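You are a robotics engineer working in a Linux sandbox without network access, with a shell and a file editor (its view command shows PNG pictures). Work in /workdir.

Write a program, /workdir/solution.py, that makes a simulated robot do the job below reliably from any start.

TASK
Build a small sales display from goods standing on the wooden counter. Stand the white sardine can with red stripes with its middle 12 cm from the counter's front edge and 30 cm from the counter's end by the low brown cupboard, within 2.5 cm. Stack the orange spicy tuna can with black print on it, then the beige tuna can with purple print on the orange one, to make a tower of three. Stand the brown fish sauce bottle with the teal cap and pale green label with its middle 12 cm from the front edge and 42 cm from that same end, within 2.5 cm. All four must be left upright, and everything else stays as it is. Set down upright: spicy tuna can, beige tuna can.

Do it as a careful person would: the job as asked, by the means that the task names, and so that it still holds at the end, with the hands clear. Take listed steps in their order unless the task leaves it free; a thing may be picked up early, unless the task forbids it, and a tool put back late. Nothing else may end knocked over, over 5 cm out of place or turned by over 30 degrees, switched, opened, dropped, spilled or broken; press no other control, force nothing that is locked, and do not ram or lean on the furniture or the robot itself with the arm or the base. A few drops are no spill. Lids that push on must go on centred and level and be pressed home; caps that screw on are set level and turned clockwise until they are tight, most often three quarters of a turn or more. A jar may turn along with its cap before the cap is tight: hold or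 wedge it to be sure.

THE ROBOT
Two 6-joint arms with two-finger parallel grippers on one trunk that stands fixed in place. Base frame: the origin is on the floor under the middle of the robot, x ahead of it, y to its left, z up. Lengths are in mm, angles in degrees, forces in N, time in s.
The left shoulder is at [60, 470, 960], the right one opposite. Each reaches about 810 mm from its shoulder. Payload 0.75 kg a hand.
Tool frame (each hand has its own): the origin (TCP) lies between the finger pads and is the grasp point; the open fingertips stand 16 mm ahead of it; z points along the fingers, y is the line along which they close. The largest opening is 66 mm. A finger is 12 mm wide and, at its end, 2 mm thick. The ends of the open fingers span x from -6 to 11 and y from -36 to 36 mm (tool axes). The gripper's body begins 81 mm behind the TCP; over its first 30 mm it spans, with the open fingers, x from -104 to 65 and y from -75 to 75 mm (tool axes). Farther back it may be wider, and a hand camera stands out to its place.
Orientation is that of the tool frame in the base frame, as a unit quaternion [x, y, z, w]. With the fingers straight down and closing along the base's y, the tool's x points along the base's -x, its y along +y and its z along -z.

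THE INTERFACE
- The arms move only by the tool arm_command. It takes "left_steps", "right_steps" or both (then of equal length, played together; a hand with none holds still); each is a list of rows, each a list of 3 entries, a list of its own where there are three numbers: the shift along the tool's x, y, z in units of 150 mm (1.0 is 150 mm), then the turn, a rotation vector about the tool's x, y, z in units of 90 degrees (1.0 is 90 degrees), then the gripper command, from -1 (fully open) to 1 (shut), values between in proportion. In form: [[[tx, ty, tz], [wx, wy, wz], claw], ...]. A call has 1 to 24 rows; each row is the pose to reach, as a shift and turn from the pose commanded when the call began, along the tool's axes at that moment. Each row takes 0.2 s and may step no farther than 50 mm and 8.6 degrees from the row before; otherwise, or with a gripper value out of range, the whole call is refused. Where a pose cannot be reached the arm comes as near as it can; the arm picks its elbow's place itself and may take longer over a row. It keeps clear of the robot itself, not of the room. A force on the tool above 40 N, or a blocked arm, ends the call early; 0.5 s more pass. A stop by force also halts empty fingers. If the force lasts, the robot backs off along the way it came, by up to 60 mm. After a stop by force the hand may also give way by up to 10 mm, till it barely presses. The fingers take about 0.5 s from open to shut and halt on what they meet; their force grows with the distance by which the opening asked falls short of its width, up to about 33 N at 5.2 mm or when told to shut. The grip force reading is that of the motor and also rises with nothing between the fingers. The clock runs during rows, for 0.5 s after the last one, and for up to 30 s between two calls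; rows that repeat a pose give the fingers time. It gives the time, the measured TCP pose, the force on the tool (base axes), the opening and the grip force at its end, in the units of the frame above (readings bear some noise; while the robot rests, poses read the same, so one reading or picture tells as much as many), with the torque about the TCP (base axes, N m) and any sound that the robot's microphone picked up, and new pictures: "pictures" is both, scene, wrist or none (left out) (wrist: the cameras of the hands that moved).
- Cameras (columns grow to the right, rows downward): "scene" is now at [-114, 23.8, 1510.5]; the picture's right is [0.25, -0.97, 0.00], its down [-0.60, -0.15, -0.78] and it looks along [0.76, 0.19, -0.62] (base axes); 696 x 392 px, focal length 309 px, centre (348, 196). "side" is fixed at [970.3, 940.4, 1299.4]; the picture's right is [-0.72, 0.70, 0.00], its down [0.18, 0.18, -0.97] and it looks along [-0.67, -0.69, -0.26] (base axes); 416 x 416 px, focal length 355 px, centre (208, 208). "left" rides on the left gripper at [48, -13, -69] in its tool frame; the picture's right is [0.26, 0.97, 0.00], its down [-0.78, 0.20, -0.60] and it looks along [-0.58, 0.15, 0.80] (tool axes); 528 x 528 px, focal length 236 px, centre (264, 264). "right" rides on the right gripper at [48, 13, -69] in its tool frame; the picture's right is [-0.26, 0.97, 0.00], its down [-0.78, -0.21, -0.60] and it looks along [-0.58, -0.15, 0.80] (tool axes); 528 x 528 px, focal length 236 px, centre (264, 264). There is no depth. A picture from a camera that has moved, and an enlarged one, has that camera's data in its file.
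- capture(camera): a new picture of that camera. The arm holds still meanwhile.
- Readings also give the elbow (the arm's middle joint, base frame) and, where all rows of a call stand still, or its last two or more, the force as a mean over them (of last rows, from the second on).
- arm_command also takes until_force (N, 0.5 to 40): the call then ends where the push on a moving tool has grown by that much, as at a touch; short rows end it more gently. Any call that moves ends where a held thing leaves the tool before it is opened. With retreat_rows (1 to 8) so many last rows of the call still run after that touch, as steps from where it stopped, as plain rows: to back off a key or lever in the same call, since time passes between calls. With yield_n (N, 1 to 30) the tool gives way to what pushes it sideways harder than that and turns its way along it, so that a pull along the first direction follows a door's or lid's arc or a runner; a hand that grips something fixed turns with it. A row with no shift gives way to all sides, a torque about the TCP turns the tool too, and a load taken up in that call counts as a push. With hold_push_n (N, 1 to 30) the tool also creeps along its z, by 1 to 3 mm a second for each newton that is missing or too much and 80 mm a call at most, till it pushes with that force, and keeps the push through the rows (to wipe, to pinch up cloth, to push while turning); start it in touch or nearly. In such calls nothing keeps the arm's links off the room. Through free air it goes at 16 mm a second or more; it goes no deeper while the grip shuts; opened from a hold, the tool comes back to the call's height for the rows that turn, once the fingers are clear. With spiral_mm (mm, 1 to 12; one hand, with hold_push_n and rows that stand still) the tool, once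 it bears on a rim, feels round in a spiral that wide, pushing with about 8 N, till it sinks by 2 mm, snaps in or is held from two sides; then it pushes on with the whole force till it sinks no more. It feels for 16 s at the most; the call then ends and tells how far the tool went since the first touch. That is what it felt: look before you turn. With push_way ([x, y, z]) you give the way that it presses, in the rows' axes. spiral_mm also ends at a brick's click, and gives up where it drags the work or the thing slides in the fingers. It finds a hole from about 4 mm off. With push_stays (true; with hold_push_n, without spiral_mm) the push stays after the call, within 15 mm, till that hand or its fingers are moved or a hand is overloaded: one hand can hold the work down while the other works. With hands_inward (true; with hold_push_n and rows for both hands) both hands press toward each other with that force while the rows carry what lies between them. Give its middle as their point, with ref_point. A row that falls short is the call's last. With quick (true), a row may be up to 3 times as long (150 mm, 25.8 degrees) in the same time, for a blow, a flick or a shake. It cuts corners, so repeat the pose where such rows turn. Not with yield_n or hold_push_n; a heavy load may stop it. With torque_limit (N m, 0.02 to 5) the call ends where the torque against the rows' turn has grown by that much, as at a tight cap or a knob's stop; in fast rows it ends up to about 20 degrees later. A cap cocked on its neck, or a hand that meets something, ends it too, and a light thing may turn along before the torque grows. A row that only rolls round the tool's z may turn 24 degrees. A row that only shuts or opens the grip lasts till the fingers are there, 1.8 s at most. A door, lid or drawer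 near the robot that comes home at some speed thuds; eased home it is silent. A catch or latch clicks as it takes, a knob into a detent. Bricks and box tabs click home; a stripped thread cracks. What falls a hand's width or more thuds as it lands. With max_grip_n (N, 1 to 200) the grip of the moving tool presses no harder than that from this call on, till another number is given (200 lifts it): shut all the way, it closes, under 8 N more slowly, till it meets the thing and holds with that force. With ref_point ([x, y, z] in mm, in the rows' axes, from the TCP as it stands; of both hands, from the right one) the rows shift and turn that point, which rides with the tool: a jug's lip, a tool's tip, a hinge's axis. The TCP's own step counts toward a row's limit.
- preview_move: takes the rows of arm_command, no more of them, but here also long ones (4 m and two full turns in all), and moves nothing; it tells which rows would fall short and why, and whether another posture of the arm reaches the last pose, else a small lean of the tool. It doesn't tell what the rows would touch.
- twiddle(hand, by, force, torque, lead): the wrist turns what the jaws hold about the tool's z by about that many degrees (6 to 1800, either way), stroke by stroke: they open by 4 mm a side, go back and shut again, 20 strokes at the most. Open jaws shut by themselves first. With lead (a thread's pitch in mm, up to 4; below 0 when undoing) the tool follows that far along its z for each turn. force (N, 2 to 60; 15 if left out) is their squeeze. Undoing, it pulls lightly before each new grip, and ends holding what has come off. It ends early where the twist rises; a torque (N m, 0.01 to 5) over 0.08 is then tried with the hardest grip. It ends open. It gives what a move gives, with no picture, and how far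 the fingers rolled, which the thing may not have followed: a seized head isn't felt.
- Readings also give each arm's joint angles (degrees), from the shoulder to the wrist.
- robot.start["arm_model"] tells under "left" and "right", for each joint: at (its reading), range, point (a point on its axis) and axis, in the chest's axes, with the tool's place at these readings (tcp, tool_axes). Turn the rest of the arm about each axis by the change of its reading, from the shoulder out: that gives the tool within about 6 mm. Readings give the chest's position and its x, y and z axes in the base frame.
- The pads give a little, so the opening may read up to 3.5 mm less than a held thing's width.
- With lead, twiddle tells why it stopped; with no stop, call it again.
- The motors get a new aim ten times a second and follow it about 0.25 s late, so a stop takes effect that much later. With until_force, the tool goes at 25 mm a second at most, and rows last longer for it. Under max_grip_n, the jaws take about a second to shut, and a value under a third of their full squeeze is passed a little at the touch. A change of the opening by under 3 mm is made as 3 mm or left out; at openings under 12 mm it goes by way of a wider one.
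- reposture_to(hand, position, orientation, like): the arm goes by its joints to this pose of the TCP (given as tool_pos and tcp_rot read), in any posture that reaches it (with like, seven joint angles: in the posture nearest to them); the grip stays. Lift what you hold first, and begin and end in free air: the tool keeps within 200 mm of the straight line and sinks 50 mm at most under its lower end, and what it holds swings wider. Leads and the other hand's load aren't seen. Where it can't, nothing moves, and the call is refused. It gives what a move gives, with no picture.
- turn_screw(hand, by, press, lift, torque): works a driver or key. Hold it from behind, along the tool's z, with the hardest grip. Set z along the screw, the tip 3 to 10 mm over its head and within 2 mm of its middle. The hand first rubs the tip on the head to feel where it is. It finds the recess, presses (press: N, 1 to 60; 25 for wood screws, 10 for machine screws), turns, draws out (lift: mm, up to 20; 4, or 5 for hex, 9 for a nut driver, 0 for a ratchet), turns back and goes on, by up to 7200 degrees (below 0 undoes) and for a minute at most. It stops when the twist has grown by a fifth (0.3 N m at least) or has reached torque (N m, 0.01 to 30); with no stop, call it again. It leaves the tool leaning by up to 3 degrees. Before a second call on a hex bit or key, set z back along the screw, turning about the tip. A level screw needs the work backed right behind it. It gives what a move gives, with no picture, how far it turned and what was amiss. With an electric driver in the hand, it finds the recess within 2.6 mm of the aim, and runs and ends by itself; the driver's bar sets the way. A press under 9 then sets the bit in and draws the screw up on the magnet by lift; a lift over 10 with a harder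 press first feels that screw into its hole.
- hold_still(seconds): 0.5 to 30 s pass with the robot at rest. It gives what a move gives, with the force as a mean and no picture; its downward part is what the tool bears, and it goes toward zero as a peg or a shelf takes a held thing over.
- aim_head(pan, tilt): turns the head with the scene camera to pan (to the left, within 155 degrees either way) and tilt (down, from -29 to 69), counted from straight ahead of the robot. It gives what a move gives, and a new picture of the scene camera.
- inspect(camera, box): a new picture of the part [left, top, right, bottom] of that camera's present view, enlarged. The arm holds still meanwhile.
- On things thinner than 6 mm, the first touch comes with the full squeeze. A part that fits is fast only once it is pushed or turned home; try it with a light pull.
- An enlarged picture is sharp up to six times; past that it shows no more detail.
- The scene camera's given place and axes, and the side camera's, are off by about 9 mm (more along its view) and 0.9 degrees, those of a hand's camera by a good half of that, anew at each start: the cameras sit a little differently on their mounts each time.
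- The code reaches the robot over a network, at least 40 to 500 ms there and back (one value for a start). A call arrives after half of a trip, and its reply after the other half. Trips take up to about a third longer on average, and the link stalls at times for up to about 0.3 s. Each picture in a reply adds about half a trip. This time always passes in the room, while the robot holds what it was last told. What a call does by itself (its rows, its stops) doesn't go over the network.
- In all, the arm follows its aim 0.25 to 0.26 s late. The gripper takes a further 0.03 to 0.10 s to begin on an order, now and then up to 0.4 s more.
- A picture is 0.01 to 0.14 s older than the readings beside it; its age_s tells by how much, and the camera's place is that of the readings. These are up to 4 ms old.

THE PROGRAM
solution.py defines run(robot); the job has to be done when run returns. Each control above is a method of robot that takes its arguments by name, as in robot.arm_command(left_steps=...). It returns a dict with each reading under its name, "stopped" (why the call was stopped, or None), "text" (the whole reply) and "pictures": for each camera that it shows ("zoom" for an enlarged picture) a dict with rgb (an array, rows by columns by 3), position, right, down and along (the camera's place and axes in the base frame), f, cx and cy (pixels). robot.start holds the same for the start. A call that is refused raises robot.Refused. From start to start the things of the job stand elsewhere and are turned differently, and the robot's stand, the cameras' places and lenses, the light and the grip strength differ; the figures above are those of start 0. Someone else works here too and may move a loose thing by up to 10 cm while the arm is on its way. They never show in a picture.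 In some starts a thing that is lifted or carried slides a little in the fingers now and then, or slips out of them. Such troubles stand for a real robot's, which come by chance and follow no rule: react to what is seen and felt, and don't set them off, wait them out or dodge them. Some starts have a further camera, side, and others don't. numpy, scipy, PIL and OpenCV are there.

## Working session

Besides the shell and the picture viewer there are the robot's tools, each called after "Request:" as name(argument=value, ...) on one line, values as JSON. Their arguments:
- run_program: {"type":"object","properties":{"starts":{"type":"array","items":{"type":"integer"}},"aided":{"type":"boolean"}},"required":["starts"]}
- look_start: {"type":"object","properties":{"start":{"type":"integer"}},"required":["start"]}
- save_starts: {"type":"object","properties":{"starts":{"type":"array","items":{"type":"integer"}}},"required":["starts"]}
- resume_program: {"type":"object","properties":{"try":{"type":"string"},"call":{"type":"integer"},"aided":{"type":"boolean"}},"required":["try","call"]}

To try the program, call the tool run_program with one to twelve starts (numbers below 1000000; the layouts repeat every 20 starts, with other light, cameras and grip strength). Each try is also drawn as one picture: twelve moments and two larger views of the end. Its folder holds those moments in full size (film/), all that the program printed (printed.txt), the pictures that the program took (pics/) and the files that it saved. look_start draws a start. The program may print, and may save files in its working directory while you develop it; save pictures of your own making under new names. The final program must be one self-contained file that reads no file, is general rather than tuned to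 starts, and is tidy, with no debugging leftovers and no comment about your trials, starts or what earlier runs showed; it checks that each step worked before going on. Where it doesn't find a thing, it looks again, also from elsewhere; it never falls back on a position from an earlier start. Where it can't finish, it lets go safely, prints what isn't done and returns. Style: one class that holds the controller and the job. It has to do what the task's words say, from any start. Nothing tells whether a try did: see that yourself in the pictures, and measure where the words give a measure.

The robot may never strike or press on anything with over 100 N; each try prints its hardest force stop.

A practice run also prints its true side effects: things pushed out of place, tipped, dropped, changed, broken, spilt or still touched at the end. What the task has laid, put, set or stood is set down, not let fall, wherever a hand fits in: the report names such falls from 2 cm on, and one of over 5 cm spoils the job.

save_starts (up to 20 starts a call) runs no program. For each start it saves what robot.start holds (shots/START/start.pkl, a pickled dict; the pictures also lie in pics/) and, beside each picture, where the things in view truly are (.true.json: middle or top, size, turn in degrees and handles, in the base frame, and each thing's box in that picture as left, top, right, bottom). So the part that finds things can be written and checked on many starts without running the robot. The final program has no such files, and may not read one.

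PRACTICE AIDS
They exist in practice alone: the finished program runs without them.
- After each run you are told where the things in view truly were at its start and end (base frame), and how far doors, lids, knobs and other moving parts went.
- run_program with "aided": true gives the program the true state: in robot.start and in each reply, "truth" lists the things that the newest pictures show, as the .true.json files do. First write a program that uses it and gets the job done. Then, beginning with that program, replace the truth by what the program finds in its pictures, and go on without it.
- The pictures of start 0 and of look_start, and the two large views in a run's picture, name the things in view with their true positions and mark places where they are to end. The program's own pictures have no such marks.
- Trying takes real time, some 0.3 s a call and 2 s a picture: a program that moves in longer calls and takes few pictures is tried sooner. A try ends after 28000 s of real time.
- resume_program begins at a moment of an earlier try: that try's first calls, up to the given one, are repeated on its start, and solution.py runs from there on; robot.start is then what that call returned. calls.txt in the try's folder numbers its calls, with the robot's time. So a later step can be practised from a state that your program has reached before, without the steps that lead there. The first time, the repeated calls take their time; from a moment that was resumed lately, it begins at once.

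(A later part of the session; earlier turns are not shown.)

```bash
cd /workdir; cat dev/p_motion.py dev/p_plan.py
```

```text
    # ------------------------------------------------------------------ kinematics

    @staticmethod
    def hand_axes(heading, pitch):
        """Tool axes for fingers that point along heading, pitched down, and close level (degrees)."""
        a, p = math.radians(heading), math.radians(pitch)
        z = np.array([math.cos(a) * math.cos(p), math.sin(a) * math.cos(p), -math.sin(p)])
        y = np.array([-math.sin(a), math.cos(a), 0.0])
        return np.column_stack([np.cross(y, z), y, z])

    def upright_axes(self, heading, held_axis):
        """Tool axes with that heading that stand a held thing upright, given its axis in the tool frame."""
        pitch = math.degrees(math.asin(np.clip(-held_axis[2], -1, 1)))
        roll = math.atan2(held_axis[1], -held_axis[0])
        return self.hand_axes(heading, pitch) @ Rotation.from_euler("z", roll).as_matrix()

    @staticmethod
    def heading_of(axes):
        return math.degrees(math.atan2(axes[1, 2], axes[0, 2]))

    @staticmethod
    def turn_between(start, end):
        return Rotation.align_vectors([end], [start])[0].as_matrix()

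    @staticmethod
    def bearing(side, point):
        offset = np.asarray(point)[:2] - SHOULDER[side][:2]
        return math.degrees(math.atan2(offset[1], offset[0]))

    @staticmethod
    def arm_frame(side, joints):
        """Wrist point and forearm axes for the waist, shoulder and elbow angles."""
        yaw, lift, bend = joints
        out = np.array([math.cos(yaw), math.sin(yaw), 0.0])
        across = np.array([-out[1], out[0], 0.0])
        along = out * math.cos(lift - bend) + UP * math.sin(lift - bend)
        wrist = SHOULDER[side] + UPPER_ARM * (out * math.cos(lift) + UP * math.sin(lift)) + FOREARM * along
        return wrist, np.column_stack([along, across, np.cross(along, across)])

    def split_pose(self, side, tcp, axes):
        """A tool pose as the first three joint angles and the tool's axes seen from the forearm."""
        d = tcp - HAND * axes[:, 2] - SHOULDER[side]
        span = min(max(np.linalg.norm(d), 50.0), UPPER_ARM + FOREARM - 1.0)
        lift = math.atan2(d[2], math.hypot(d[0], d[1]))
        lift += math.acos((UPPER_ARM ** 2 + span ** 2 - FOREARM ** 2) / (2 * UPPER_ARM * span))
        bend = math.acos((span ** 2 - UPPER_ARM ** 2 - FOREARM ** 2) / (2 * UPPER_ARM * FOREARM))
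        joints = np.array([math.atan2(d[1], d[0]), lift, bend])
        return joints, self.arm_frame(side, joints)[1].T @ axes

    def join_pose(self, side, joints, wrist_axes):
        wrist, forearm = self.arm_frame(side, joints)
        axes = forearm @ wrist_axes
        return wrist + HAND * axes[:, 2], axes

    def pose(self, side):
        return np.array(self.now[side + "_tool_pos"]), Rotation.from_quat(self.now[side + "_tcp_rot"]).as_matrix()

    def between(self, side, start, end, step):
        """Poses after start up to end, on a straight line, with the hand swinging along with the arm."""
        (p0, r0), (p1, r1) = start, end
        swing = lambda p: Rotation.from_euler("z", self.bearing(side, p), degrees=True)
        first, last = swing(p0).inv() * Rotation.from_matrix(r0), swing(p1).inv() * Rotation.from_matrix(r1)
        turn = (first.inv() * last).as_rotvec()
        angle = math.degrees(np.linalg.norm(turn)) + abs(self.bearing(side, p1) - self.bearing(side, p0))
        count = max(1, math.ceil(np.linalg.norm(p1 - p0) / step), math.ceil(angle * 5.5 / step))
        points = [p0 + (p1 - p0) * (i + 1) / count for i in range(count)]
        return [(p, (swing(p) * first * Rotation.from_rotvec(turn * (i + 1) / count)).as_matrix())
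                for i, p in enumerate(points)]

    # ------------------------------------------------------------------ motion

    def call(self, control, **arguments):
        reply = getattr(self.robot, control)(**arguments)
        if "left_tool_pos" in reply:
            self.now = reply
        return reply

    def play_rows(self, side, path, rest=1, **options):
        """Runs up to 24 rows through (joints, wrist axes), leading each joint by its play."""
        joints, wrist_axes = self.split_pose(side, *self.pose(side))
        lead = self.lead[side].copy()
        origin, frame = self.join_pose(side, joints + lead, wrist_axes)
        rows, previous = [], joints
        for goal, goal_axes in path:
            change = goal - previous
            lead = np.where(np.abs(change) > 4e-4, np.sign(change) * PLAY / 2, lead)
            tcp, axes = self.join_pose(side, goal + lead, goal_axes)
            turn = Rotation.from_matrix(frame.T @ axes).as_rotvec(degrees=True)
            rows.append([(frame.T @ (tcp - origin) / 150).tolist(), (turn / 90).tolist(), self.claw[side]])
            previous = goal
        reply = self.call("arm_command", **{side + "_steps": rows + rows[-1:] * rest}, **options)
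        reached = self.split_pose(side, *self.pose(side))[0]
        self.lead[side] = np.zeros(3) if reply["stopped"] else np.clip(previous + lead - reached, -PLAY / 2, PLAY / 2)
        return reply

    def travel(self, side, *poses, step=24.0):
        """Moves through the poses; returns the reason if the arm was stopped on the way."""
        self.parked[side] = False
        path, start = [], self.pose(side)
        for end in poses:
            path += [self.split_pose(side, *p) for p in self.between(side, start, end, step)]
            start = end
        for part in np.array_split(np.arange(len(path)), math.ceil(len(path) / 22)):
            reply = self.play_rows(side, [path[i] for i in part])
            if reply["stopped"]:
                return reply["stopped"]
        return None

    def nudge(self, side, target, step=6.0, **options):
        """A short move of the TCP by the first three joints alone, so that the wrist's play stays out of it."""
        tcp, axes = self.pose(side)
        joints, wrist_axes = self.split_pose(side, tcp, axes)
        goal = least_squares(lambda q: self.join_pose(side, q, wrist_axes)[0] - target, joints).x
        count = min(22, max(1, math.ceil(np.linalg.norm(target - tcp) / step)))
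        path = [(joints + (goal - joints) * (i + 1) / count, wrist_axes) for i in range(count)]
        return self.play_rows(side, path, **options)["stopped"]

    def settle(self, side, target, level=1.5, upward=3.0):
        """Nudges the TCP until it reads within the given level and upward distances of the target."""
        for _ in range(5):
            miss = target - self.pose(side)[0]
            if np.linalg.norm(miss[:2]) < level and abs(miss[2]) < upward:
                break
            stopped = self.nudge(side, target)
            if stopped:
                return stopped
        return None

    def set_claw(self, side, *values):
        self.claw[side] = values[-1]
        self.call("arm_command", **{side + "_steps": [[[0, 0, 0], [0, 0, 0], v] for v in values]})

    def park_pose(self, side):
        """Raised at the side: out of the head's view of the goods, with the wall behind the fingertips."""
        heading = -18.0 if side == "left" else 18.0
        out = self.hand_axes(heading, 0.0)[:, 2]
        return SHOULDER[side] + 340.0 * out + 250.0 * UP, self.hand_axes(heading, 35.0)

    # ------------------------------------------------------------------ room for the arm

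    def arm_balls(self, side, tcp, axes, strict=True):
        """Hand and forearm as balls (x, y, z, radius), or None where the arm can't stand so."""
        wrist = tcp - HAND * axes[:, 2]
        offset = wrist - SHOULDER[side]
        if strict and (not 170.0 < np.linalg.norm(offset) < 594.0 or np.linalg.norm(offset[:2]) < 90.0):
            return None
        joints, wrist_axes = self.split_pose(side, tcp, axes)
        ahead, aside, above = wrist_axes[:, 2]
        if strict and (ahead < -0.25 or (abs(aside) > 0.08 and above > 0.7 * abs(aside))):
            return None
        forearm = self.arm_frame(side, joints)[1][:, 0]
        hand = np.column_stack([tcp + HAND_BALLS[:, :3] @ axes.T, HAND_BALLS[:, 3]])
        return np.vstack([hand] + [[*(wrist - back * forearm), r] for back, r in ((50, 48), (95, 48), (150, 32), (210, 32))])

    def room(self, balls, skip=()):
        """Least gap between the balls (in the head's frame) and the goods, the counter and the clutter at its back."""
        centres, radii = balls[:, :3], balls[:, 3]
        gap = np.min(centres[:, 2] - COUNTER_Z - radii) + 8.0
        behind = (centres - self.corner) @ self.inward - 300.0
        gap = min(gap, np.min(np.maximum(-behind, centres[:, 2] - COUNTER_Z - 200.0) - radii) + 25.0)
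        return min(gap, self.room_to_goods(balls, skip))

    def room_to_goods(self, balls, skip):
        gap = math.inf
        for name, (foot, axis) in self.goods.items():
            if name in skip:
                continue
            along = (balls[:, :3] - foot) @ axis
            radial = np.linalg.norm(balls[:, :3] - foot - np.outer(along, axis), axis=1)
            for radius, top in ((RADIUS, min(HEIGHT[name], 120.0)), (TOP_RADIUS[name] + 2, HEIGHT[name])):
                beyond = np.maximum(np.maximum(along - top, -along), 0.0)
                gap = min(gap, np.min(np.hypot(np.maximum(radial - radius, 0.0), beyond) - balls[:, 3]))
        return gap

    @staticmethod
    def room_between(balls, others):
        distances = np.linalg.norm(balls[:, None, :3] - others[None, :, :3], axis=2)
        return np.min(distances - balls[:, None, 3] - others[None, :, 3])

    def room_at(self, side, poses, skip=(), load=None, others=None):
        """Least gap round the arm over poses in its readings; load is (name, foot, axis) in the tool frame."""
        gap = math.inf
        for tcp, axes in poses:
            balls = self.arm_balls(side, tcp, axes)
            if balls is None:
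                return -math.inf
            shift = np.r_[self.offset(side, tcp), 0.0]
            if others is not None:
                gap = min(gap, self.room_between(balls, others) - 10.0)
            gap = min(gap, self.room(balls - shift, skip))
            if load:
                name, foot, axis = load
                carried = np.array([[*(tcp + axes @ (foot + h * axis)), 29.0] for h in np.arange(22.0, HEIGHT[name], 25.0)])
                gap = min(gap, self.room_to_goods(carried - shift, skip))
                if others is not None:
                    gap = min(gap, self.room_between(carried, others))
        return gap

    def other_arm(self, side):
        """The other arm's balls, if it isn't parked."""
        other = "left" if side == "right" else "right"
        return None if self.parked[other] else self.arm_balls(other, *self.pose(other), strict=False)

    def best_heading(self, side, tcp, pitch, skip, load=None):
        """(cost, axes) of the heading from which the hand best gets to tcp along its fingers, or None."""
        options = []
        for swing in (0, 15, -15, 30, -30, 45, -45, 60, -60, 75, -75, 90, -90):
            if options and abs(swing) / 5 > min(cost for cost, _ in options):
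                break
            axes = self.hand_axes(self.bearing(side, tcp) + swing, pitch)
            poses = [(tcp - back * axes[:, 2], axes) for back in (-5, 30, 60, 90)] + [(tcp + 30 * UP, axes)]
            gap = self.room_at(side, poses, skip)
            if gap > 8.0:
                options.append((abs(swing) / 5 + max(0.0, 25.0 - gap), axes))
        return min(options, key=lambda option: option[0], default=None)

    def plan_transfer(self, name, goal):
        """(cost, side, axes to take the good with, heading to set it down with), or None."""
        foot, options = self.goods[name][0], []
        skip = (name, self.support(name), BELOW.get(name) if goal[2] > COUNTER_Z + 40.0 else None)
        for side, pitch in itertools.product(SHOULDER, (22, 26, 30) if name == BOTTLE else (26, 30, 35, 40, 45, 50, 55, 62, 70)):
            take, put = (self.best_heading(side, p + self.offset(side, p) + GRIP_HEIGHT[name] * UP, pitch, skip[:1])
                         for p in (foot, goal))
            if take and put:
                cost = take[0] + put[0] + abs(pitch - (24 if name == BOTTLE else 50)) / 4
                options.append((cost, side, take[1], self.heading_of(put[1])))
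        return min(options, key=lambda option: option[0], default=None)

    def plan_lookout(self, side, target, busy):
        """A pose from which this hand's camera sees the target point well, clear of the busy arm's balls."""
        target = target + self.offset(side, target)
        options = []
        for swing, elevation, distance in itertools.product((0, 20, -20, 40, -40, 60, -60), (15, 27, 40), (200, 240)):
            heading = self.bearing(side, target) + swing
            axes = self.hand_axes(heading, elevation + 18.0)
            eye = target - distance * self.hand_axes(heading, elevation)[:, 2]
            tcp = eye - axes @ CAMERA
            gap = self.room_at(side, [(tcp, axes)], others=busy)
            sight = np.array([[*(eye + t * (target + dz * UP - eye)), 25.0] for t in np.linspace(0.1, 0.6, 6) for dz in (-50, 30)])
            blocked = self.room_to_goods(sight - np.r_[self.offset(side, target), 0.0], ()) < 0.0
            if gap > 20.0 and not blocked:
                options.append((abs(swing) / 8 + elevation / 5 + distance / 15 + max(0.0, 45.0 - gap) / 2, tcp, axes))
        return min(options, key=lambda option: option[0])[1:] if options else None

    def route(self, side, end, skip=(), load=None):
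        """Poses that lead to the end pose by the lowest way that has room."""
        start = self.pose(side)
        others = self.other_arm(side)
        room = lambda poses: self.room_at(side, poses, skip, load, others)
        wanted = min([30.0] + [gap - 3.0 for gap in (room([start]), room([end])) if np.isfinite(gap)])
        low, high = sorted((start[0][2], end[0][2]))
        ways = []
        for height, pull in itertools.product(low + np.array([0, 35, 70, 110, 150, 200, 260, 320]), (0.0, 70.0, 140.0)):
            corners = []
            for tcp, axes in (start, end):
                level = np.r_[tcp[:2], height] - pull * self.hand_axes(self.heading_of(axes), 0.0)[:, 2]
                corners.append([(np.r_[level[:2], tcp[2]] if tcp[2] > height else np.r_[tcp[:2], height], axes), (level, axes)])
            if load or height >= high:
                ways.append((height - low + 0.4 * pull, corners[0] + corners[1][::-1] + [end]))
        if not load:
            ways.append((-1.0, [end]))
        best = (-math.inf, None)
        for _, way in sorted(ways, key=lambda way: way[0]):
            way = [b for a, b in zip([start] + way, way) if np.linalg.norm(a[0] - b[0]) > 1.0 or b is end]
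            gap = room([p for a, b in zip([start] + way, way) for p in self.between(side, a, b, 20.0)])
            if gap >= wanted:
                return way
            best = max(best, (gap, way), key=lambda option: option[0])
        self.say("tight route", side, best[0], wanted)
        return best[1] if best[0] > min(8.0, wanted) else None
```

```bash
cd /workdir; cat dev/p_vision.py
```

```text
    # ------------------------------------------------------------------ outlines in pictures

    @staticmethod
    def project(view, points):
        d = np.asarray(points, float) - view["position"]
        depth = np.maximum(d @ view["along"], 1.0)
        return np.stack([view["cx"] - 0.5 + view["f"] * (d @ view["right"]) / depth,
                         view["cy"] - 0.5 + view["f"] * (d @ view["down"]) / depth], axis=-1)

    @staticmethod
    def on_counter(view, pixels):
        """Where the rays through the pixels meet the counter's top."""
        uv = (np.asarray(pixels, float) + 0.5 - [view["cx"], view["cy"]]) / view["f"]
        rays = view["along"] + uv[..., :1] * view["right"] + uv[..., 1:] * view["down"]
        return view["position"] + rays * (COUNTER_Z - view["position"][2]) / np.minimum(rays[..., 2:], -1e-3)

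    @staticmethod
    def sample(image, pixels):
        flat = pixels.reshape(-1, pixels.shape[-2], 2).astype(np.float32)
        values = cv2.remap(image, flat[..., 0], flat[..., 1], cv2.INTER_LINEAR)
        return values.reshape(pixels.shape[:-1] + image.shape[2:])

    @staticmethod
    def prepare(picture, hidden=None):
        """A picture with its colour gradients, and a map per direction of how near an edge is."""
        view = dict(picture)
        lab = cv2.cvtColor(picture["rgb"].astype(np.float32) / 255, cv2.COLOR_RGB2Lab)
        lab = cv2.GaussianBlur(lab, (0, 0), 0.9)
        gx, gy = cv2.Sobel(lab, -1, 1, 0, scale=0.125), cv2.Sobel(lab, -1, 0, 1, scale=0.125)
        xx, yy, xy = (gx * gx).sum(2), (gy * gy).sum(2), (gx * gy).sum(2)
        power = np.hypot(xx - yy, 2 * xy)
        angle = 0.5 * np.arctan2(2 * xy, xx - yy)
        floor = max(0.5, 6.0 * float(np.percentile(power, 35)))
        grid = np.mgrid[:power.shape[0], :power.shape[1]].astype(np.float32)
        ridge = power / (power + floor)
        for way in (1, -1):
            ridge *= power >= cv2.remap(power, grid[1] + way * np.cos(angle), grid[0] + way * np.sin(angle), cv2.INTER_LINEAR)
        usable = np.ones(power.shape, np.float32) if hidden is None else (~hidden).astype(np.float32)
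        near = []
        for k in range(12):
            facing = ridge * usable * np.cos(angle - k * np.pi / 12) ** 16
            near.append(cv2.GaussianBlur(cv2.dilate(facing, np.ones((5, 5))), (0, 0), 1.5))
        near = np.array(near)
        view.update(tensor=np.dstack([xx, yy, xy]), floor=floor, usable=usable, near=near - 0.7 * near.mean(0))
        return view

    def outline(self, view, name, feet, axes):
        """Pixels, unit normals and visibility of points on a good's outline and rings, for many poses at once."""
        marks = []
        for (h0, r0), (h1, r1) in SIDES[name]:
            for t, way in itertools.product(np.linspace(0, 1, 2 + int((h1 - h0) / 4)), (-1, 1)):
                marks.append((h0 + t * (h1 - h0), r0 + t * (r1 - r0), (r1 - r0) / (h1 - h0), way, 0))
        for height, radius in RINGS[name]:
            marks += [(height, radius, 0, way, 1) for way in np.linspace(-0.8, 0.8, 12)]
        marks += [(HEIGHT[name], TOP_RADIUS[name], 0, way, 2) for way in np.linspace(-1, 1, 26, endpoint=False)]
        height, radius, slope, way, kind = np.array(marks).T
        axes = np.broadcast_to(axes, feet.shape)[:, None]
        to_eye = view["position"] - feet[:, None]
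        eye_height = (to_eye * axes).sum(-1)
        front = to_eye - eye_height[..., None] * axes
        distance = np.linalg.norm(front, axis=-1) + 1e-6
        front = front / distance[..., None]
        aside = np.cross(axes, front)
        rim = np.arccos(np.clip((radius + slope * (eye_height - height)) / distance, -1, 1))
        angle = way * np.where(kind == 2, np.pi, rim)
        cos, sin = np.cos(angle)[..., None], np.sin(angle)[..., None]
        outward = cos * front + sin * aside
        points = feet[:, None] + height[:, None] * axes + radius[:, None] * outward
        tangents = np.where(kind[:, None] == 0, axes + slope[:, None] * outward, cos * aside - sin * front)
        pixels = self.project(view, points)
        normals = (self.project(view, points + 0.1 * tangents) - pixels)[..., ::-1] * [1, -1]
        normals /= np.linalg.norm(normals, axis=-1, keepdims=True) + 1e-9
        from_above = eye_height > height
        seen = (kind != 2) | np.where(from_above, np.abs(angle) > 0.8 * rim, np.abs(angle) < 0.9 * rim)
        seen &= (pixels > 2).all(-1) & (pixels < np.array(view["usable"].shape[::-1]) - 3).all(-1)
        return pixels, normals, seen

    def rough_scores(self, view, name, feet, axes):
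        scores, axes = [], np.broadcast_to(axes, feet.shape)
        for i in range(0, len(feet), 2000):
            pixels, normals, seen = self.outline(view, name, feet[i:i + 2000], axes[i:i + 2000])
            u, v = np.moveaxis(np.rint(pixels * seen[..., None]).astype(int), -1, 0)
            way = np.rint(np.arctan2(normals[..., 1], normals[..., 0]) * 12 / np.pi).astype(int) % 12
            weight = seen * view["usable"][v, u]
            scores.append((view["near"][way, v, u] * weight).sum(1) / np.maximum(weight.sum(1), 0.6 * seen.shape[1]))
        return np.concatenate(scores)

    def edge_offsets(self, view, pixels, normals, reach):
        """Offset along its normal to the likeliest edge near each pixel, and that edge's clarity (0 to 1)."""
        steps = np.arange(-2 * reach - 1, 2 * reach + 1.01, 0.5)
        line = pixels[:, None] + steps[:, None] * normals[:, None]
        xx, yy, xy = np.moveaxis(self.sample(view["tensor"], line), -1, 0)
        nx, ny = normals[:, :1], normals[:, 1:]
        power = np.maximum(xx * nx * nx + yy * ny * ny + 2 * xy * nx * ny, 0)
        clarity = power / (power + view["floor"]) * (power / (xx + yy + 1e-6)) ** 4
        clarity *= self.sample(view["usable"], line) > 0.99
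        strength = np.sqrt(power)
        before, here, after = strength[:, :-2], strength[:, 1:-1], strength[:, 2:]
        offsets = steps[1:-1] + 0.25 * np.clip((before - after) / np.minimum(before - 2 * here + after, -1e-6), -1, 1)
        clarity = clarity[:, 1:-1] * (here >= before) * (here > after)
        best = np.argmax(clarity * np.exp(-0.5 * (offsets / reach) ** 2), axis=1)
        rows = np.arange(len(pixels))
        return offsets[rows, best], clarity[rows, best]

    def refine(self, view, name, foot, axis, shift, lean):
        """Draws a pose onto the picture's edges; shift (mm, per axis) and lean (degrees) say how free it is.

        Returns the share of the outline that lies on edges, the foot and the axis.
        """
        side = np.linalg.svd(axis[None])[2][1:]
        half = 0.5 * HEIGHT[name]
        spread = np.r_[np.broadcast_to(shift, 3), lean, lean]

        def poses(changes):
            axes = axis + np.radians(changes[:, 3:]) @ side
            axes /= np.linalg.norm(axes, axis=1, keepdims=True)
            return foot + half * axis + changes[:, :3] - half * axes, axes

        change = np.zeros(5)
        for reach in (4.0, 3.0, 3.0, 2.0, 2.0, 1.5, 1.5, 1.0, 1.0):
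            pixels, normals, seen = self.outline(view, name, *poses(change + np.vstack([np.zeros(5), 0.1 * np.eye(5)])))
            offsets, clarity = self.edge_offsets(view, pixels[0], normals[0], reach)
            slopes = ((pixels[1:] - pixels[0]) * normals[0]).sum(-1).T * 10
            step = np.zeros(5)
            for _ in range(4):
                weight = seen[0] * clarity / (1 + ((offsets - slopes @ step) / (0.6 * reach)) ** 2) ** 2 / (2 * reach) ** 2
                step = np.linalg.solve((slopes.T * weight) @ slopes + np.diag(spread ** -2),
                                       (slopes.T * weight) @ offsets - change / spread ** 2)
            change += step
        counted = seen[0] * (self.sample(view["usable"], pixels[:1])[0] > 0.99)
        on_edge = clarity * np.exp(-0.5 * (offsets - slopes @ step) ** 2)
        feet, axes = poses(change[None])
        return (on_edge * counted).sum() / max(counted.sum(), 0.5 * len(counted)), feet[0], axes[0]

    @staticmethod
    def peaks(scores, places, count, apart):
        """Indices of the best scores whose places lie apart."""
        scores, chosen = scores.copy(), []
        while len(chosen) < count and np.isfinite(scores.max()):
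            chosen.append(int(np.argmax(scores)))
            scores[np.linalg.norm(places - places[chosen[-1]], axis=1) < apart] = -np.inf
        return chosen

    def fit_near(self, view, name, foot, axis, reach, lean=6.0):
        """The best (score, foot, axis) of a good within about reach (mm) and lean (degrees) of the given pose."""
        middle = foot + 0.5 * HEIGHT[name] * axis
        sight = middle - view["position"]
        step = max(3.5 * np.linalg.norm(sight) / view["f"], reach / 14)
        frame = np.linalg.svd(sight[None])[2]
        across = np.arange(-(reach // step), reach // step + 1) * step
        depths = np.linspace(-reach, reach, 2 * int(reach / (0.045 * np.linalg.norm(sight))) + 3)
        shifts = np.array(list(itertools.product(depths, across, across)))
        shifts = shifts[np.linalg.norm(shifts, axis=1) < 1.25 * reach]
        rolls = np.linspace(-lean, lean, 2 * int(lean / 5) + 1) if lean >= 5 else [0.0]
        rolls = Rotation.from_rotvec(np.outer(rolls, frame[0]), degrees=True)
        axes = np.repeat(rolls.apply(axis), len(shifts), axis=0)
        shifts = np.tile(shifts, (len(rolls), 1))
        feet = middle + shifts @ frame - 0.5 * HEIGHT[name] * axes
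        scores = self.rough_scores(view, name, feet, axes)
        starts = self.peaks(scores, shifts * [0.4, 1, 1], 6, 1.6 * step)
        return max((self.refine(view, name, feet[i], axes[i], 15.0, lean) for i in starts), key=lambda fit: fit[0])

    def blot(self, picture, hulls):
        """The mask of the picture that convex bodies, each given by its corner points, cover."""
        mask = np.zeros(picture["rgb"].shape[:2], np.uint8)
        for points in hulls:
            if np.min((points - picture["position"]) @ picture["along"]) > 5.0:
                pixels = np.clip(self.project(picture, points), -8000, 8000)
                cv2.fillConvexPoly(mask, cv2.convexHull(np.rint(pixels).astype(np.int32)), 1)
        return mask > 0

    @staticmethod
    def hull(name, foot, axis, margin=1.5):
        angles = np.linspace(0, 2 * np.pi, 24, endpoint=False)
        ring = np.column_stack([np.cos(angles), np.sin(angles)]) @ np.linalg.svd(axis[None])[2][1:]
        levels = ((0.0, RADIUS), (min(HEIGHT[name], 100.0), RADIUS), (HEIGHT[name], TOP_RADIUS[name]))
        return np.vstack([foot + height * axis + (radius + margin) * ring for height, radius in levels])

    @staticmethod
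    def tint(rgb):
        """Redness, blueness and brightness of colours, as logarithms."""
        red, green, blue = np.moveaxis(np.log(np.asarray(rgb, float) + 8.0), -1, 0)
        return np.stack([red - green, blue - green, green], axis=-1)

    def tint_at(self, view, points):
        """The median redness and blueness at those of the points that show, or None."""
        pixels = self.project(view, points.reshape(1, -1, 3))
        shown = self.sample(view["usable"], pixels)[0] > 0.99
        return np.median(self.tint(self.sample(view["rgb"], pixels)[0][shown]), axis=0)[:2] if shown.sum() > 8 else None

    def has_colour(self, view, name, foot, axis):
        """Whether the plain part of a good at this pose has that good's colour rather than another's."""
        front = view["position"] - foot
        front -= (front @ axis) * axis
        front /= np.linalg.norm(front)
        angles = np.linspace(-1.1, 1.1, 24)[:, None]
        ring = TOP_RADIUS[name] * (np.cos(angles) * front + np.sin(angles) * np.cross(axis, front))
        heights = HEIGHT[name] - (np.linspace(3, 12, 5) if name == BOTTLE else np.linspace(8, 17, 5))
        label = self.tint_at(view, foot + heights[:, None, None] * axis + ring)
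        angles = np.linspace(0, 2 * np.pi, 40)
        ring = np.column_stack([np.cos(angles), np.sin(angles), 0 * angles])
        wood = self.tint_at(view, np.r_[foot[:2], COUNTER_Z] + np.array([45.0, 60.0, 75.0])[:, None, None] * ring)
        if label is None or wood is None:
            return False
        self.debug_tint = label - wood
        return name == min(TINT, key=lambda other: np.linalg.norm(label - wood - TINT[other]))
```

```bash
cd /workdir; cat dev/p_scene.py
```

```text
    # ------------------------------------------------------------------ the head's view

    def find_corner(self, picture):
        """The counter's front corner by the cupboard and the ways in from its front edge and its end, or None."""
        xs, ys = np.arange(120.0, 760.0, 2.0), np.arange(-420.0, 640.0, 2.0)
        plane = np.stack(np.broadcast_arrays(xs[:, None], ys[None], COUNTER_Z), axis=-1)
        colours = self.tint(self.sample(cv2.GaussianBlur(picture["rgb"], (0, 0), 0.7), self.project(picture, plane)))
        warm = (colours[..., 0] > 0.05) & (colours[..., 1] < -0.12)
        if warm.sum() < 5000:
            return None
        level = np.percentile(colours[..., 2][warm], 75)
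        top = cv2.morphologyEx((warm & (colours[..., 2] > level - 0.5)).astype(np.uint8), cv2.MORPH_OPEN, np.ones((7, 7)))
        _, labels, stats, _ = cv2.connectedComponentsWithStats(top)
        if len(stats) < 2:
            return None
        top = labels == 1 + np.argmax(stats[1:, cv2.CC_STAT_AREA])
        columns = np.flatnonzero(top.sum(0) > 30)
        front = np.column_stack([xs[top.argmax(0)[columns]], ys[columns]])
        rows = np.flatnonzero((xs > np.median(front[:, 0]) + 10) & (xs < np.median(front[:, 0]) + 290) & top.any(1))
        end = np.column_stack([xs[rows], ys[::-1][top[:, ::-1].argmax(1)[rows]]])
        lines = [self.sharpen_edge(picture, points, np.array(outward))
                 for points, outward in ((front, (-1.0, 0.0)), (end, (0.0, 1.0)))]
        if any(line is None for line in lines) or abs(lines[0][0] @ lines[1][0]) > 0.1:
            return None
        corner = np.linalg.solve([lines[0][0], lines[1][0]], [lines[0][1], lines[1][1]])
        return np.r_[corner, COUNTER_Z], np.r_[-lines[0][0], 0.0], np.r_[-lines[1][0], 0.0]

    def sharpen_edge(self, picture, points, outward):
        """The line (outward normal, offset) near the points on the counter where its bright top ends, or None."""
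        if len(points) < 40:
            return None
        steps = np.arange(-14.0, 14.1, 0.5)
        across = np.column_stack([points[:, :1] + steps * outward[0], points[:, 1:] + steps * outward[1]])
        across = np.dstack([*np.split(across, 2, axis=1), np.full((len(points), len(steps)), COUNTER_Z)])
        brightness = self.sample(picture["rgb"].astype(np.float32).sum(2), self.project(picture, across))
        fall = -np.gradient(cv2.GaussianBlur(brightness, (0, 0), 2.0, sigmaY=0.5), axis=1)
        edge = points + steps[fall.argmax(1)][:, None] * outward
        along, out = edge @ [outward[1], -outward[0]], edge @ outward
        half = len(edge) // 2
        slope = np.median((out[half:2 * half] - out[:half]) / (along[half:2 * half] - along[:half]))
        close = np.abs(out - slope * along - np.median(out - slope * along)) < 3.0
        if close.mean() < 0.5:
            return None
        slope, offset = np.polyfit(along[close], out[close], 1)
        normal = outward - slope * np.array([outward[1], -outward[0]])
        return normal / np.linalg.norm(normal), offset / np.linalg.norm(normal)

    def counter_point(self, inward, lengthwise):
        return self.corner + np.multiply.outer(inward, self.inward) + np.multiply.outer(lengthwise, self.lengthwise)

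    def lifted(self, picture):
        return dict(picture, position=picture["position"] + self.head_lift * UP)

    def enlarge(self, camera, whole, points, least):
        """A new picture of the part of a camera's whole view round the points, at least that many pixels wide."""
        pixels = self.project(whole, points)
        size = np.array(whole["rgb"].shape[1::-1], float)
        half = np.maximum((pixels.max(0) - pixels.min(0)) / 2 + 4, least / 2 * size / size[0])
        half = np.minimum(half, size / 2)
        middle = np.clip((pixels.max(0) + pixels.min(0)) / 2, half, size - half)
        return self.call("inspect", camera=camera, box=np.r_[middle - half, middle + half].tolist())["pictures"]["zoom"]

    def head_zoom(self, points):
        return self.lifted(self.enlarge("scene", self.lifted(self.head), points, self.head["rgb"].shape[1] / 5))

    def overview(self):
        floor = self.counter_point(np.array([-30.0, -30.0, 340.0, 340.0]), np.array([-40.0, 820.0, -40.0, 820.0]))
        return self.head_zoom(np.vstack([floor, floor[2:] + 170.0 * UP]))

    def find_counter(self):
        """Turns the head to the counter, measures its corner, and sets the head's height by the goods' known sizes."""
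        for pan, tilt in ((0.0, 47.0), (15.0, 52.0), (-10.0, 42.0)):
            self.head = self.call("aim_head", pan=pan, tilt=tilt)["pictures"]["scene"]
            edges = self.find_corner(self.head)
            if edges:
                break
        else:
            raise RuntimeError("the counter's corner is not to be seen")
        self.corner, self.inward, self.lengthwise = edges
        picture = self.overview()
        self.corner, self.inward, self.lengthwise = self.find_corner(picture) or edges
        sinks = []
        for name in (BOTTLE, SPICY, SARDINE, TUNA):
            fit = self.search_by_head(picture, name)
            if fit:
                self.goods[name] = self.rest_on(*fit, COUNTER_Z)
                sinks.append(COUNTER_Z - fit[0][2])
        self.say("sinks", np.array(sinks))
        if len(sinks) > 1:
            eye = self.head["position"]
            self.head_lift = float(np.clip(np.median(sinks), -30.0, 30.0))
            scale = 1 + self.head_lift / (eye[2] - COUNTER_Z)
            spread = lambda point: np.r_[eye[:2] + (point - eye)[:2] * scale, point[2]]
            self.corner = spread(self.corner)
            self.goods = {name: (spread(foot), axis) for name, (foot, axis) in self.goods.items()}

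    def rest_on(self, foot, axis, height):
        """A pose seen by the head, slid along the line of sight to rest upright at that height."""
        middle = foot + 44.0 * axis
        sight = middle - self.lifted(self.head)["position"]
        return middle + sight * (height + 44.0 - middle[2]) / sight[2] - 44.0 * UP, UP

    def in_front(self, picture, name, foot):
        """Hulls of the other known goods that are nearer to the camera than that place."""
        distance = lambda point: np.linalg.norm(point - picture["position"])
        return [self.hull(other, *pose) for other, pose in self.goods.items()
                if other != name and distance(pose[0]) < distance(foot)]

    def confirm_by_head(self, name, foot, axis, reach):
        """The (foot, axis) of a good near this pose, from an enlarged picture; None if it isn't there."""
        picture = self.head_zoom(self.hull(name, foot, axis, margin=reach))
        view = self.prepare(picture, self.blot(picture, self.in_front(picture, name, foot)))
        score, foot, axis = self.fit_near(view, name, foot, axis, reach, lean=2.0)
        coloured = self.has_colour(view, name, foot, axis)
        self.say("head", name, round(score, 2), foot, coloured, getattr(self, "debug_tint", 0) * 100, fit=(name, foot, axis))
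        return (foot, axis) if score > 0.42 and coloured else None

    def candidates(self, picture, name, feet, axes, hulls):
        """The likeliest poses of a good among the given ones that also have its colour, best first."""
        view = self.prepare(picture, self.blot(picture, hulls))
        axes = np.broadcast_to(axes, feet.shape)
        starts = self.peaks(self.rough_scores(view, name, feet, axes), feet + 44.0 * axes, 12, 15.0)
        fits = [self.refine(view, name, feet[i], axes[i], 8.0, 2.0) for i in starts]
        fits = [fit for fit in fits if fit[0] > 0.25 and self.has_colour(view, name, *fit[1:])]
        return sorted(fits, key=lambda fit: -fit[0])

    def free_places(self, name, step):
        """A grid over the counter's working part, without the places where other goods stand."""
        grid = np.array(list(itertools.product(np.arange(10.0, 390.0, step), np.arange(10.0, 850.0, step))))
        places = self.counter_point(*grid.T)
        for other, (foot, _) in self.goods.items():
            if other != name:
                places = places[np.linalg.norm((places - foot)[:, :2], axis=1) > 46.0]
        return places

    def search_by_head(self, picture, name):
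        others = [self.hull(other, *pose) for other, pose in self.goods.items() if other != name]
        for _, foot, axis in self.candidates(picture, name, self.free_places(name, 4.0), UP, others)[:3]:
            fit = self.confirm_by_head(name, foot, axis, 14.0)
            if fit:
                return fit
        return None

    def support(self, name):
        """The can that this good stands on, or None."""
        foot = self.goods[name][0]
        for other, (other_foot, _) in self.goods.items():
            miss = foot - other_foot - HEIGHT[other] * UP
            if other not in (name, BOTTLE) and np.linalg.norm(miss[:2]) < 35.0 and abs(miss[2]) < 30.0:
                return other
        return None

    def survey(self):
        """Checks each good where it should be, and searches the counter for those that aren't there."""
        eye = self.head["position"]
        for name in sorted(self.goods, key=lambda name: np.linalg.norm(self.goods[name][0] - eye)):
            foot, axis = self.goods.pop(name)
            fit = self.confirm_by_head(name, foot, axis, 26.0)
            if fit:
                self.goods[name] = self.rest_on(*fit, foot[2])
        missing = [name for name in (BOTTLE, SPICY, SARDINE, TUNA) if name not in self.goods]
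        picture = self.overview() if missing else None
        for name in missing:
            fit = self.search_by_head(picture, name)
            if fit:
                self.goods[name] = self.rest_on(*fit, COUNTER_Z)

    # ------------------------------------------------------------------ the hands' cameras

    def find_fingertips(self, picture, expected):
        """The pixels of the two dark fingertips against the wall, near the expected ones; None if they don't show."""
        red = cv2.GaussianBlur(picture["rgb"][..., 0].astype(np.float32), (0, 0), 0.6)
        gap = (expected[1] - expected[0]) / np.linalg.norm(expected[1] - expected[0])
        ahead = np.array([gap[1], -gap[0]])
        middle = np.rint(expected.mean(0)).astype(int)
        wall = np.median(red[middle[1] - 15:middle[1] + 15, middle[0] - 40:middle[0] + 40])
        dark = cv2.morphologyEx((red < 0.52 * wall).astype(np.uint8), cv2.MORPH_OPEN, np.ones((3, 3)))
        labels = cv2.connectedComponents(dark)[1]
        tips = []
        for way, tip in zip((1, -1), expected):
            u, v = np.rint(tip - way * 55 * gap - 45 * ahead).astype(int)
            patch = labels[v - 20:v + 20, u - 20:u + 20]
            if not patch.any():
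                return None
            pixels = np.argwhere(labels == np.bincount(patch[patch > 0]).argmax())[:, ::-1]
            pixels = pixels[np.linalg.norm(pixels - tip, axis=1) < 65]
            if not len(pixels):
                return None
            forward = pixels @ (ahead + way * 0.25 * gap)
            tips.append(pixels[forward > forward.max() - 0.8].mean(0))
        return np.array(tips)

    def calibrate_hand(self, side):
        """Finds from the fingertips where the hand's camera truly sits on its mount."""
        tcp, axes = self.park_pose(side)
        for extra in (0.0, 6.0, -6.0, 15.0):
            if extra:
                self.travel(side, (tcp, self.hand_axes(self.heading_of(axes), 35.0 + extra)))
            picture = self.call("capture", camera=side)["pictures"][side]
            here, turn = self.pose(side)
            corners = here + FINGERTIPS @ turn.T
            tips = self.find_fingertips(picture, self.project(picture, corners))
            if tips is not None:
                fit = least_squares(lambda t: (self.project(picture, corners - turn @ t) - tips).ravel(), np.zeros(3))
                self.say("mount", side, fit.x, fit.fun)
                if np.abs(fit.fun).max() < 2.0 and np.linalg.norm(fit.x) < 30.0:
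                    self.mount[side] = fit.x
                    return
        raise RuntimeError(f"the {side} fingertips are not to be seen")

    def hand_view(self, side, picture=None, hulls=()):
        """A prepared picture of a hand's camera, at its true place on the hand and with the fingers masked."""
        picture = picture or self.call("capture", camera=side)["pictures"][side]
        tcp, axes = self.pose(side)
        picture = dict(picture, position=picture["position"] + axes @ self.mount[side])
        inner = self.now[side + "_finger_gap"] / 2
        finger = np.array([[x, inner + y, z] for z, xs, ys in ((17, (-8, 9), (-0.5, 4)), (-50, (-21, 21), (-0.5, 38)))
                           for x in xs for y in ys])
        fingers = [tcp + (finger * [1, way, 1]) @ axes.T for way in (-1, 1)]
        return self.prepare(picture, self.blot(picture, fingers + list(hulls)))

    def offset(self, side, place):
        """What to add to a place as the head sees it to get it in this arm's readings."""
        sightings = self.sightings[side] or [s for other in SHOULDER for s in self.sightings[other]]
        if not sightings:
            return np.zeros(3)
        weights = [(np.linalg.norm(place - seen_at) + 40.0) ** -2 for seen_at, _ in sightings]
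        return np.average([shift for _, shift in sightings], axis=0, weights=weights)

    def note_sighting(self, side, place, reading):
        kept = [s for s in self.sightings[side] if np.linalg.norm(s[0] - place) > 30.0]
        self.sightings[side] = kept + [(place, reading - place)]
```

```bash
cd /workdir; cat dev/p_job.py dev/x_dev.py dev/logw.py; cat dev/lib.py dev/data.py
```

```text
    # ------------------------------------------------------------------ taking and setting down

    def go(self, side, end, skip=(), load=None):
        """Moves to a pose by a way that has room; tells whether it got there."""
        way = self.route(side, end, skip, load)
        stopped = "no way" if way is None else self.travel(side, *way)
        if stopped:
            self.say("go", side, stopped)
        return not stopped

    def park(self, side):
        if self.parked[side]:
            return
        if self.corner is None or not self.go(side, self.park_pose(side)):
            tcp, axes = self.pose(side)
            raised = np.r_[tcp[:2], max(tcp[2], 1170.0)]
            self.travel(side, (raised, axes), self.park_pose(side))
        self.parked[side] = True

    def holds(self, side):
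        return 44.0 < self.now[side + "_finger_gap"] < 60.0

    def withdraw(self, side):
        """Opens the hand and draws it back along its fingers."""
        self.set_claw(side, 0.2 * self.claw[side] - 0.8 if self.holds(side) else -1.0, -1.0, -1.0)
        tcp, axes = self.pose(side)
        self.nudge(side, tcp - 32.0 * axes[:, 2], step=8.0)
        self.travel(side, (tcp - 95.0 * axes[:, 2], axes))

    def take(self, side, name, axes):
        """Steers the hand round a good and shuts it; returns the hand's tilt error (tool axes), or None."""
        place, height = self.goods[name][0], GRIP_HEIGHT[name]
        foot, axis = place + self.offset(side, place), UP
        heading, nominal = self.heading_of(axes), axes
        reach = 32.0 if self.sightings[side] else 45.0
        stages, seen = [150.0, 80.0, 38.0, 0.0], []
        for _ in range(9):
            back = stages[0]
            target = foot + height * axis - back * axes[:, 2] + max(0.0, back - 80.0) * 0.4 * UP
            if not seen:
                arrived = self.go(side, (target, axes))
            elif np.linalg.norm(target - self.pose(side)[0]) > 20.0:
                arrived = not self.travel(side, (target, axes), step=24.0 if back > 60.0 else 10.0)
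            else:
                arrived = not self.nudge(side, target)
            if not arrived or (back < 60.0 and self.settle(side, target, 2.0, 4.0)):
                break
            view = self.hand_view(side)
            score, new_foot, new_axis = self.fit_near(view, name, foot, axis, reach, lean=6.0 if not seen else 3.0)
            tcp, turn = self.pose(side)
            miss = turn.T @ (new_foot + height * new_axis - tcp)
            coloured = self.has_colour(view, name, new_foot, new_axis)
            self.say("look", side, name, back, round(score, 2), "miss", miss, "axis", np.degrees(new_axis[:2]), coloured,
                     self.debug_tint * 100, fit=(name, new_foot, new_axis), view=view)
            if score < 0.42 or not (coloured or back < 100.0):
                break
            foot, axis, reach = new_foot, new_axis, 16.0 if back > 100.0 else 10.0
            seen.append(turn.T @ axis - turn.T @ UP)
            if back > 60.0:
                upward = nominal.T @ UP + np.mean(seen, axis=0)
                roll = np.clip(math.atan2(-upward[1], -upward[0]), -0.17, 0.17)
                axes = nominal @ Rotation.from_euler("z", roll).as_matrix()
            if back > 60.0 or (back > 0.0 and abs(miss[1]) < 5.0):
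                stages.pop(0)
            elif back == 0.0 and abs(miss[1]) < 3.0 and np.linalg.norm(miss) < 7.0:
                self.note_sighting(side, place, foot + height * (axis - UP))
                self.set_claw(side, -0.75, -0.6, -0.45, 0.0, 1.0, 1.0, 1.0)
                self.say("grip", self.now[side + "_finger_gap"], self.now[side + "_finger_force"])
                if self.holds(side):
                    upward = turn.T @ UP + np.mean(seen, axis=0)
                    return self.turn_between(upward, turn.T @ UP), (name, turn.T @ (foot - tcp), turn.T @ axis)
                break
        if seen:
            self.withdraw(side)
        return None

    def look_at_load(self, side, load):
        """The held good's pose in the tool frame, seen anew; the last one if the picture is unclear."""
        name, foot, axis = load
        view = self.hand_view(side)
        tcp, axes = self.pose(side)
        score, new_foot, new_axis = self.fit_near(view, name, tcp + axes @ foot, axes @ axis, 12.0, lean=10.0)
        self.say("load", round(score, 2), "moved", axes.T @ (new_foot - tcp) - foot, np.degrees(axes.T @ new_axis - axis),
                 self.now[side + "_finger_gap"], fit=(name, new_foot, new_axis), view=view)
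        return (name, axes.T @ (new_foot - tcp), axes.T @ new_axis) if score > 0.42 else load

    def pose_to_stand(self, load, tilt, heading, foot):
        """The tool pose at which the held good stands upright with its foot there."""
        axes = self.upright_axes(heading, tilt @ load[2])
        return foot - axes @ tilt @ load[1], axes

    def lower_to_counter(self, side):
        """Sinks in short steps until the counter stops the held good."""
        start = self.pose(side)[0]
        for _ in range(10):
            before = self.pose(side)[0]
            stopped = self.nudge(side, np.r_[start[:2], before[2] - 7.0], step=3.5)
            self.say("lower", self.pose(side)[0] - start, self.now[side + "_contact_force"], stopped)
            if stopped or not self.holds(side):
                break
            if before[2] - self.pose(side)[0][2] < 2.0 and start[2] - before[2] > 3.0:
                return True
        return self.holds(side)

    def watch(self, side, name, foot, axis, reach, hulls=()):
        """A good's (foot, axis) as this hand's camera sees it, or None."""
        view = self.hand_view(side, hulls=hulls)
        score, foot, axis = self.fit_near(view, name, foot, axis, reach)
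        self.say("watch", name, round(score, 2), foot, np.degrees(axis[:2]), fit=(name, foot, axis), view=view)
        return (foot, axis) if score > 0.42 else None

    def lower_onto_can(self, side, watcher, load, lower_name, lower):
        """Centres the held can over the lower one by the watcher's pictures, and sets it on it."""
        name = load[0]
        tcp, axes = self.pose(side)
        whole = self.call("capture", camera=watcher)["pictures"][watcher]
        top = lower[0] + HEIGHT[lower_name] * lower[1]
        upper, reach = (top + HOVER * lower[1], lower[1]), 30.0
        region = top + np.array(list(itertools.product((-45, 45), (-45, 45), (-95, 110))))
        for _ in range(10):
            picture = self.enlarge(watcher, whole, region, 200)
            view = self.hand_view(watcher, picture)
            score, *upper = self.fit_near(view, name, *upper, reach, lean=10.0 if reach > 20.0 else 4.0)
            under = self.hand_view(watcher, picture, [self.hull(name, *upper)])
            lower_score, *seen = self.fit_near(under, lower_name, *lower, 6.0, lean=2.0)
            lower = seen if lower_score > 0.4 else lower
            level = self.turn_between(lower[1], UP)
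            miss = level @ (lower[0] + HEIGHT[lower_name] * lower[1] - upper[0])
            lean = level @ upper[1]
            gap = -miss[2] - RADIUS * np.linalg.norm(lean[:2])
            self.say("stack", round(score, 2), round(lower_score, 2), "miss", miss, "lean", np.degrees(lean[:2]), "gap", round(gap, 1),
                     self.now[side + "_contact_force"], fit=(name, *upper), fit2=(lower_name, *lower), view=view)
            if score < 0.35 or not self.holds(side):
                return False
            tcp, axes = self.pose(side)
            foot, off = tcp + axes @ load[1], np.linalg.norm(miss[:2])
            if gap < 1.5 and off < 5.0:
                return True
            if np.linalg.norm(lean[:2]) > 0.07 and gap > 8.0:
                axes = self.upright_axes(self.heading_of(axes), axes.T @ lean)
                target = foot + np.r_[miss[:2], min(0.0, 18.0 - gap)] - axes @ load[1]
                stopped = self.travel(side, (target, axes), step=10.0) or self.settle(side, target, 2.0, 5.0)
                upper[1] = lower[1]
            elif off > 3.0 or gap > 16.0:
                target = tcp + np.r_[miss[:2], 10.0 - gap]
                stopped = self.nudge(side, target) or self.settle(side, target, 1.5, 4.0)
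            else:
                stopped = self.nudge(side, tcp + np.r_[miss[:2], -gap - 2.0], step=2.5)
            if stopped:
                self.say("stopped", stopped)
                return False
            tcp, axes = self.pose(side)
            upper[0] = upper[0] + level.T @ (tcp + axes @ load[1] - foot)
            reach = 12.0
        return False

    def transfer(self, name, goal, plan):
        """Takes a good and stands it with its foot at goal; tells whether all of that went as meant."""
        _, side, axes, heading = plan
        self.say("transfer", name, side, round(plan[0], 1), "pitch", round(math.degrees(math.asin(-axes[2, 2]))), "swing",
                 round(self.heading_of(axes) - self.bearing(side, self.goods[name][0])), round(heading - self.bearing(side, goal)))
        stacking = goal[2] > COUNTER_Z + 40.0
        if stacking:
            watcher = "left" if side == "right" else "right"
            pitch = math.degrees(math.asin(-axes[2, 2]))
            grip = GRIP_HEIGHT[name] * UP
            poses = [(self.goods[name][0] + grip, axes), (self.goods[name][0] + grip - 150.0 * axes[:, 2] + 30.0 * UP, axes),
                     (goal + grip, self.hand_axes(heading, pitch)), (goal + grip + HOVER * UP, self.hand_axes(heading, pitch))]
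            busy = np.vstack([self.arm_balls(side, tcp + self.offset(side, tcp), turn, strict=False) for tcp, turn in poses])
            lookout = self.plan_lookout(watcher, goal, busy)
            if lookout is None or not self.go(watcher, lookout):
                return False
            place = self.goods[BELOW[name]][0]
            lower = self.watch(watcher, BELOW[name], place + self.offset(watcher, place), UP, 45.0)
            if lower is None:
                return False
            if not self.sightings[watcher]:
                self.note_sighting(watcher, place, lower[0])
        taken = self.take(side, name, axes)
        if taken is None:
            return False
        tilt, load = taken
        source = self.goods.pop(name)[0]
        tcp, axes = self.pose(side)
        stopped = self.travel(side, (tcp + 28.0 * UP, axes), step=10.0)
        self.say("lifted", self.pose(side)[0] - tcp, stopped)
        done = False
        if not stopped and self.holds(side):
            load = self.look_at_load(side, load)
            hover = goal + self.offset(side, goal) + (HOVER if stacking else 22.0) * UP
            if self.go(side, self.pose_to_stand(load, tilt, heading, hover), load=load) and self.holds(side):
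                load = self.look_at_load(side, load)
                end = self.pose_to_stand(load, tilt, heading, hover)
                if not (self.travel(side, end, step=10.0) or self.settle(side, end[0], 2.0, 6.0)):
                    done = self.lower_onto_can(side, watcher, load, BELOW[name], lower) if stacking else self.lower_to_counter(side)
        self.say("done", done, self.now[side + "_finger_gap"])
        if not done and self.holds(side):
            raise RuntimeError("still holding")
        if done:
            tcp, axes = self.pose(side)
            self.placed = (side, name, tcp + axes @ tilt @ load[1])
        self.withdraw(side)
        if done:
            self.goods[name] = (goal, UP)
        return done

    # ------------------------------------------------------------------ the job

    def goal_of(self, name):
        if name in SPOT:
            return self.counter_point(*SPOT[name])
        return self.goods[BELOW[name]][0] + HEIGHT[BELOW[name]] * UP

    def in_place(self, name):
        if name not in self.goods or (name in BELOW and BELOW[name] not in self.goods):
            return False
        return np.linalg.norm(self.goods[name][0] - self.goal_of(name)) < (15.0 if name in SPOT else 12.0)

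    def build(self):
        for side in SHOULDER:
            self.park(side)
            self.calibrate_hand(side)
        self.find_counter()
        for _ in range(12):
            self.say("state", *[f"{n[:5]} {(self.goods[n][0] - self.corner) @ np.array([self.inward, self.lengthwise, UP]).T}" for n in self.goods])
            name = next((name for name in (SARDINE, SPICY, TUNA, BOTTLE) if not self.in_place(name)), None)
            if name is None:
                return
            if name not in self.goods:
                raise RuntimeError(f"the {name} is not to be seen")
            plan = self.plan_transfer(name, self.goal_of(name))
            if plan is None:
                raise RuntimeError(f"no arm gets the {name} to its place")
            self.placed = None
            self.transfer(name, self.goal_of(name), plan)
            for side in SHOULDER:
                self.park(side)
            self.survey()
            if self.placed and self.placed[1] in self.goods:
                self.note_sighting(self.placed[0], self.goods[self.placed[1]][0], self.placed[2])
        raise RuntimeError("too many attempts")

    def say(self, *a, **k):
        np.set_printoptions(precision=1, suppress=True, linewidth=200)
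        print(f"{self.now['t']:.0f} #{sum(1 for e in self.robot.log if e[0] != 'note') - 1}", *a)
        if 'view' in k:
            v = k.pop('view'); k['cam'] = {x: v[x] for x in ('position', 'right', 'down', 'along', 'f', 'cx', 'cy')}; k['usable'] = v['usable'] > 0
        if k:
            self.robot.note(tag=a[0], text=' '.join(map(str, a)), lift=self.head_lift, **k)


def run(robot):
    import traceback
    r = _Log(robot)
    try:
        DisplayBuilder(r).build()
    except Exception:
        print(traceback.format_exc())
    finally:
        r.save()


import pickle as _pk
class _Log:
    def __init__(s,robot):
        s._r=robot; s.start=robot.start; s.Refused=robot.Refused; s.log=[('start',{},robot.start)]; s.truth={}; s._u(robot.start)
    def _u(s,o):
        for t in o.get('truth') or []: s.truth[t['name']]=t
    def __getattr__(s,n):
        f=getattr(s._r,n)
        def g(**k):
            o=f(**k); s.log.append((n,k,o)); s._u(o); return o
        return g
    def note(s,**k): s.log.append(('note',k,{}))
    def save(s): _pk.dump(s.log,open('log.pkl','wb'))
_out=open('out.txt','a',buffering=1)
import builtins as _b
def print(*a,**k): _b.print(*a,**k,file=_out)
from data import *
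import time
src=''.join(open('/workdir/dev/'+f).read() for f in ['p_head.py','p_motion.py','p_plan.py','p_vision.py']+[f for f in ['p_scene.py','p_job.py'] if glob.glob('/workdir/dev/'+f)])
exec(src)
B=DisplayBuilder.__new__(DisplayBuilder)
NM={'sardine can':SARDINE,'spicy tuna can':SPICY,'tuna can':TUNA,'fish sauce bottle':BOTTLE}
def draw(view,fits,sc=1,col=(0,255,0)):
    im=cv2.resize(view['rgb'],None,fx=sc,fy=sc,interpolation=cv2.INTER_CUBIC)
    for name,foot,axis in fits:
        p,n,s=B.outline(view,name,foot[None],axis)
        for q in p[0][s[0]]: cv2.circle(im,tuple(np.round((q+.5)*sc-.5).astype(int)),1 if sc>1 else 0,col,-1)
    return im
def text(im,t,y=14): cv2.putText(im,t,(3,y),0,0.45,(0,0,0),3); cv2.putText(im,t,(3,y),0,0.45,(0,255,255),1); return im
import pickle,glob,numpy as np,cv2
from scipy.spatial.transform import Rotation as Rot
np.set_printoptions(suppress=True,precision=1,linewidth=200)
def items(run):
    L=pickle.load(open(run+'/log.pkl','rb')); T={}; tag={}; last=None
    for i,(n,k,o) in enumerate(L):
        if n=='note': tag=k; continue
        for t in o.get('truth') or []: T[t['name']]=t
        if 'left_tool_pos' in o: last=o
        for cn,c in (o.get('pictures') or {}).items():
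            yield dict(run=run,i=i,call=n,args=k,cam=cn,pic=c,T=dict(T),now=last,**(tag if n!='start' else {'tag':'start'}))
RUNS=sorted(glob.glob('/workdir/runs/00[56]_start*'),key=lambda r:int(r.split('start')[1]))
def sheet(ims,cols,out,sc=1.0):
    ims=[cv2.resize(i,None,fx=sc,fy=sc,interpolation=cv2.INTER_AREA if sc<1 else cv2.INTER_CUBIC) if sc!=1 else i for i in ims]
    h=max(i.shape[0] for i in ims);w=max(i.shape[1] for i in ims)
    W=np.zeros((h*((len(ims)+cols-1)//cols),w*cols,3),np.uint8)
    for j,i in enumerate(ims): W[(j//cols)*h:(j//cols)*h+i.shape[0],(j%cols)*w:(j%cols)*w+i.shape[1]]=i if i.ndim==3 else i[...,None]
    cv2.imwrite(out,W[...,::-1])
```

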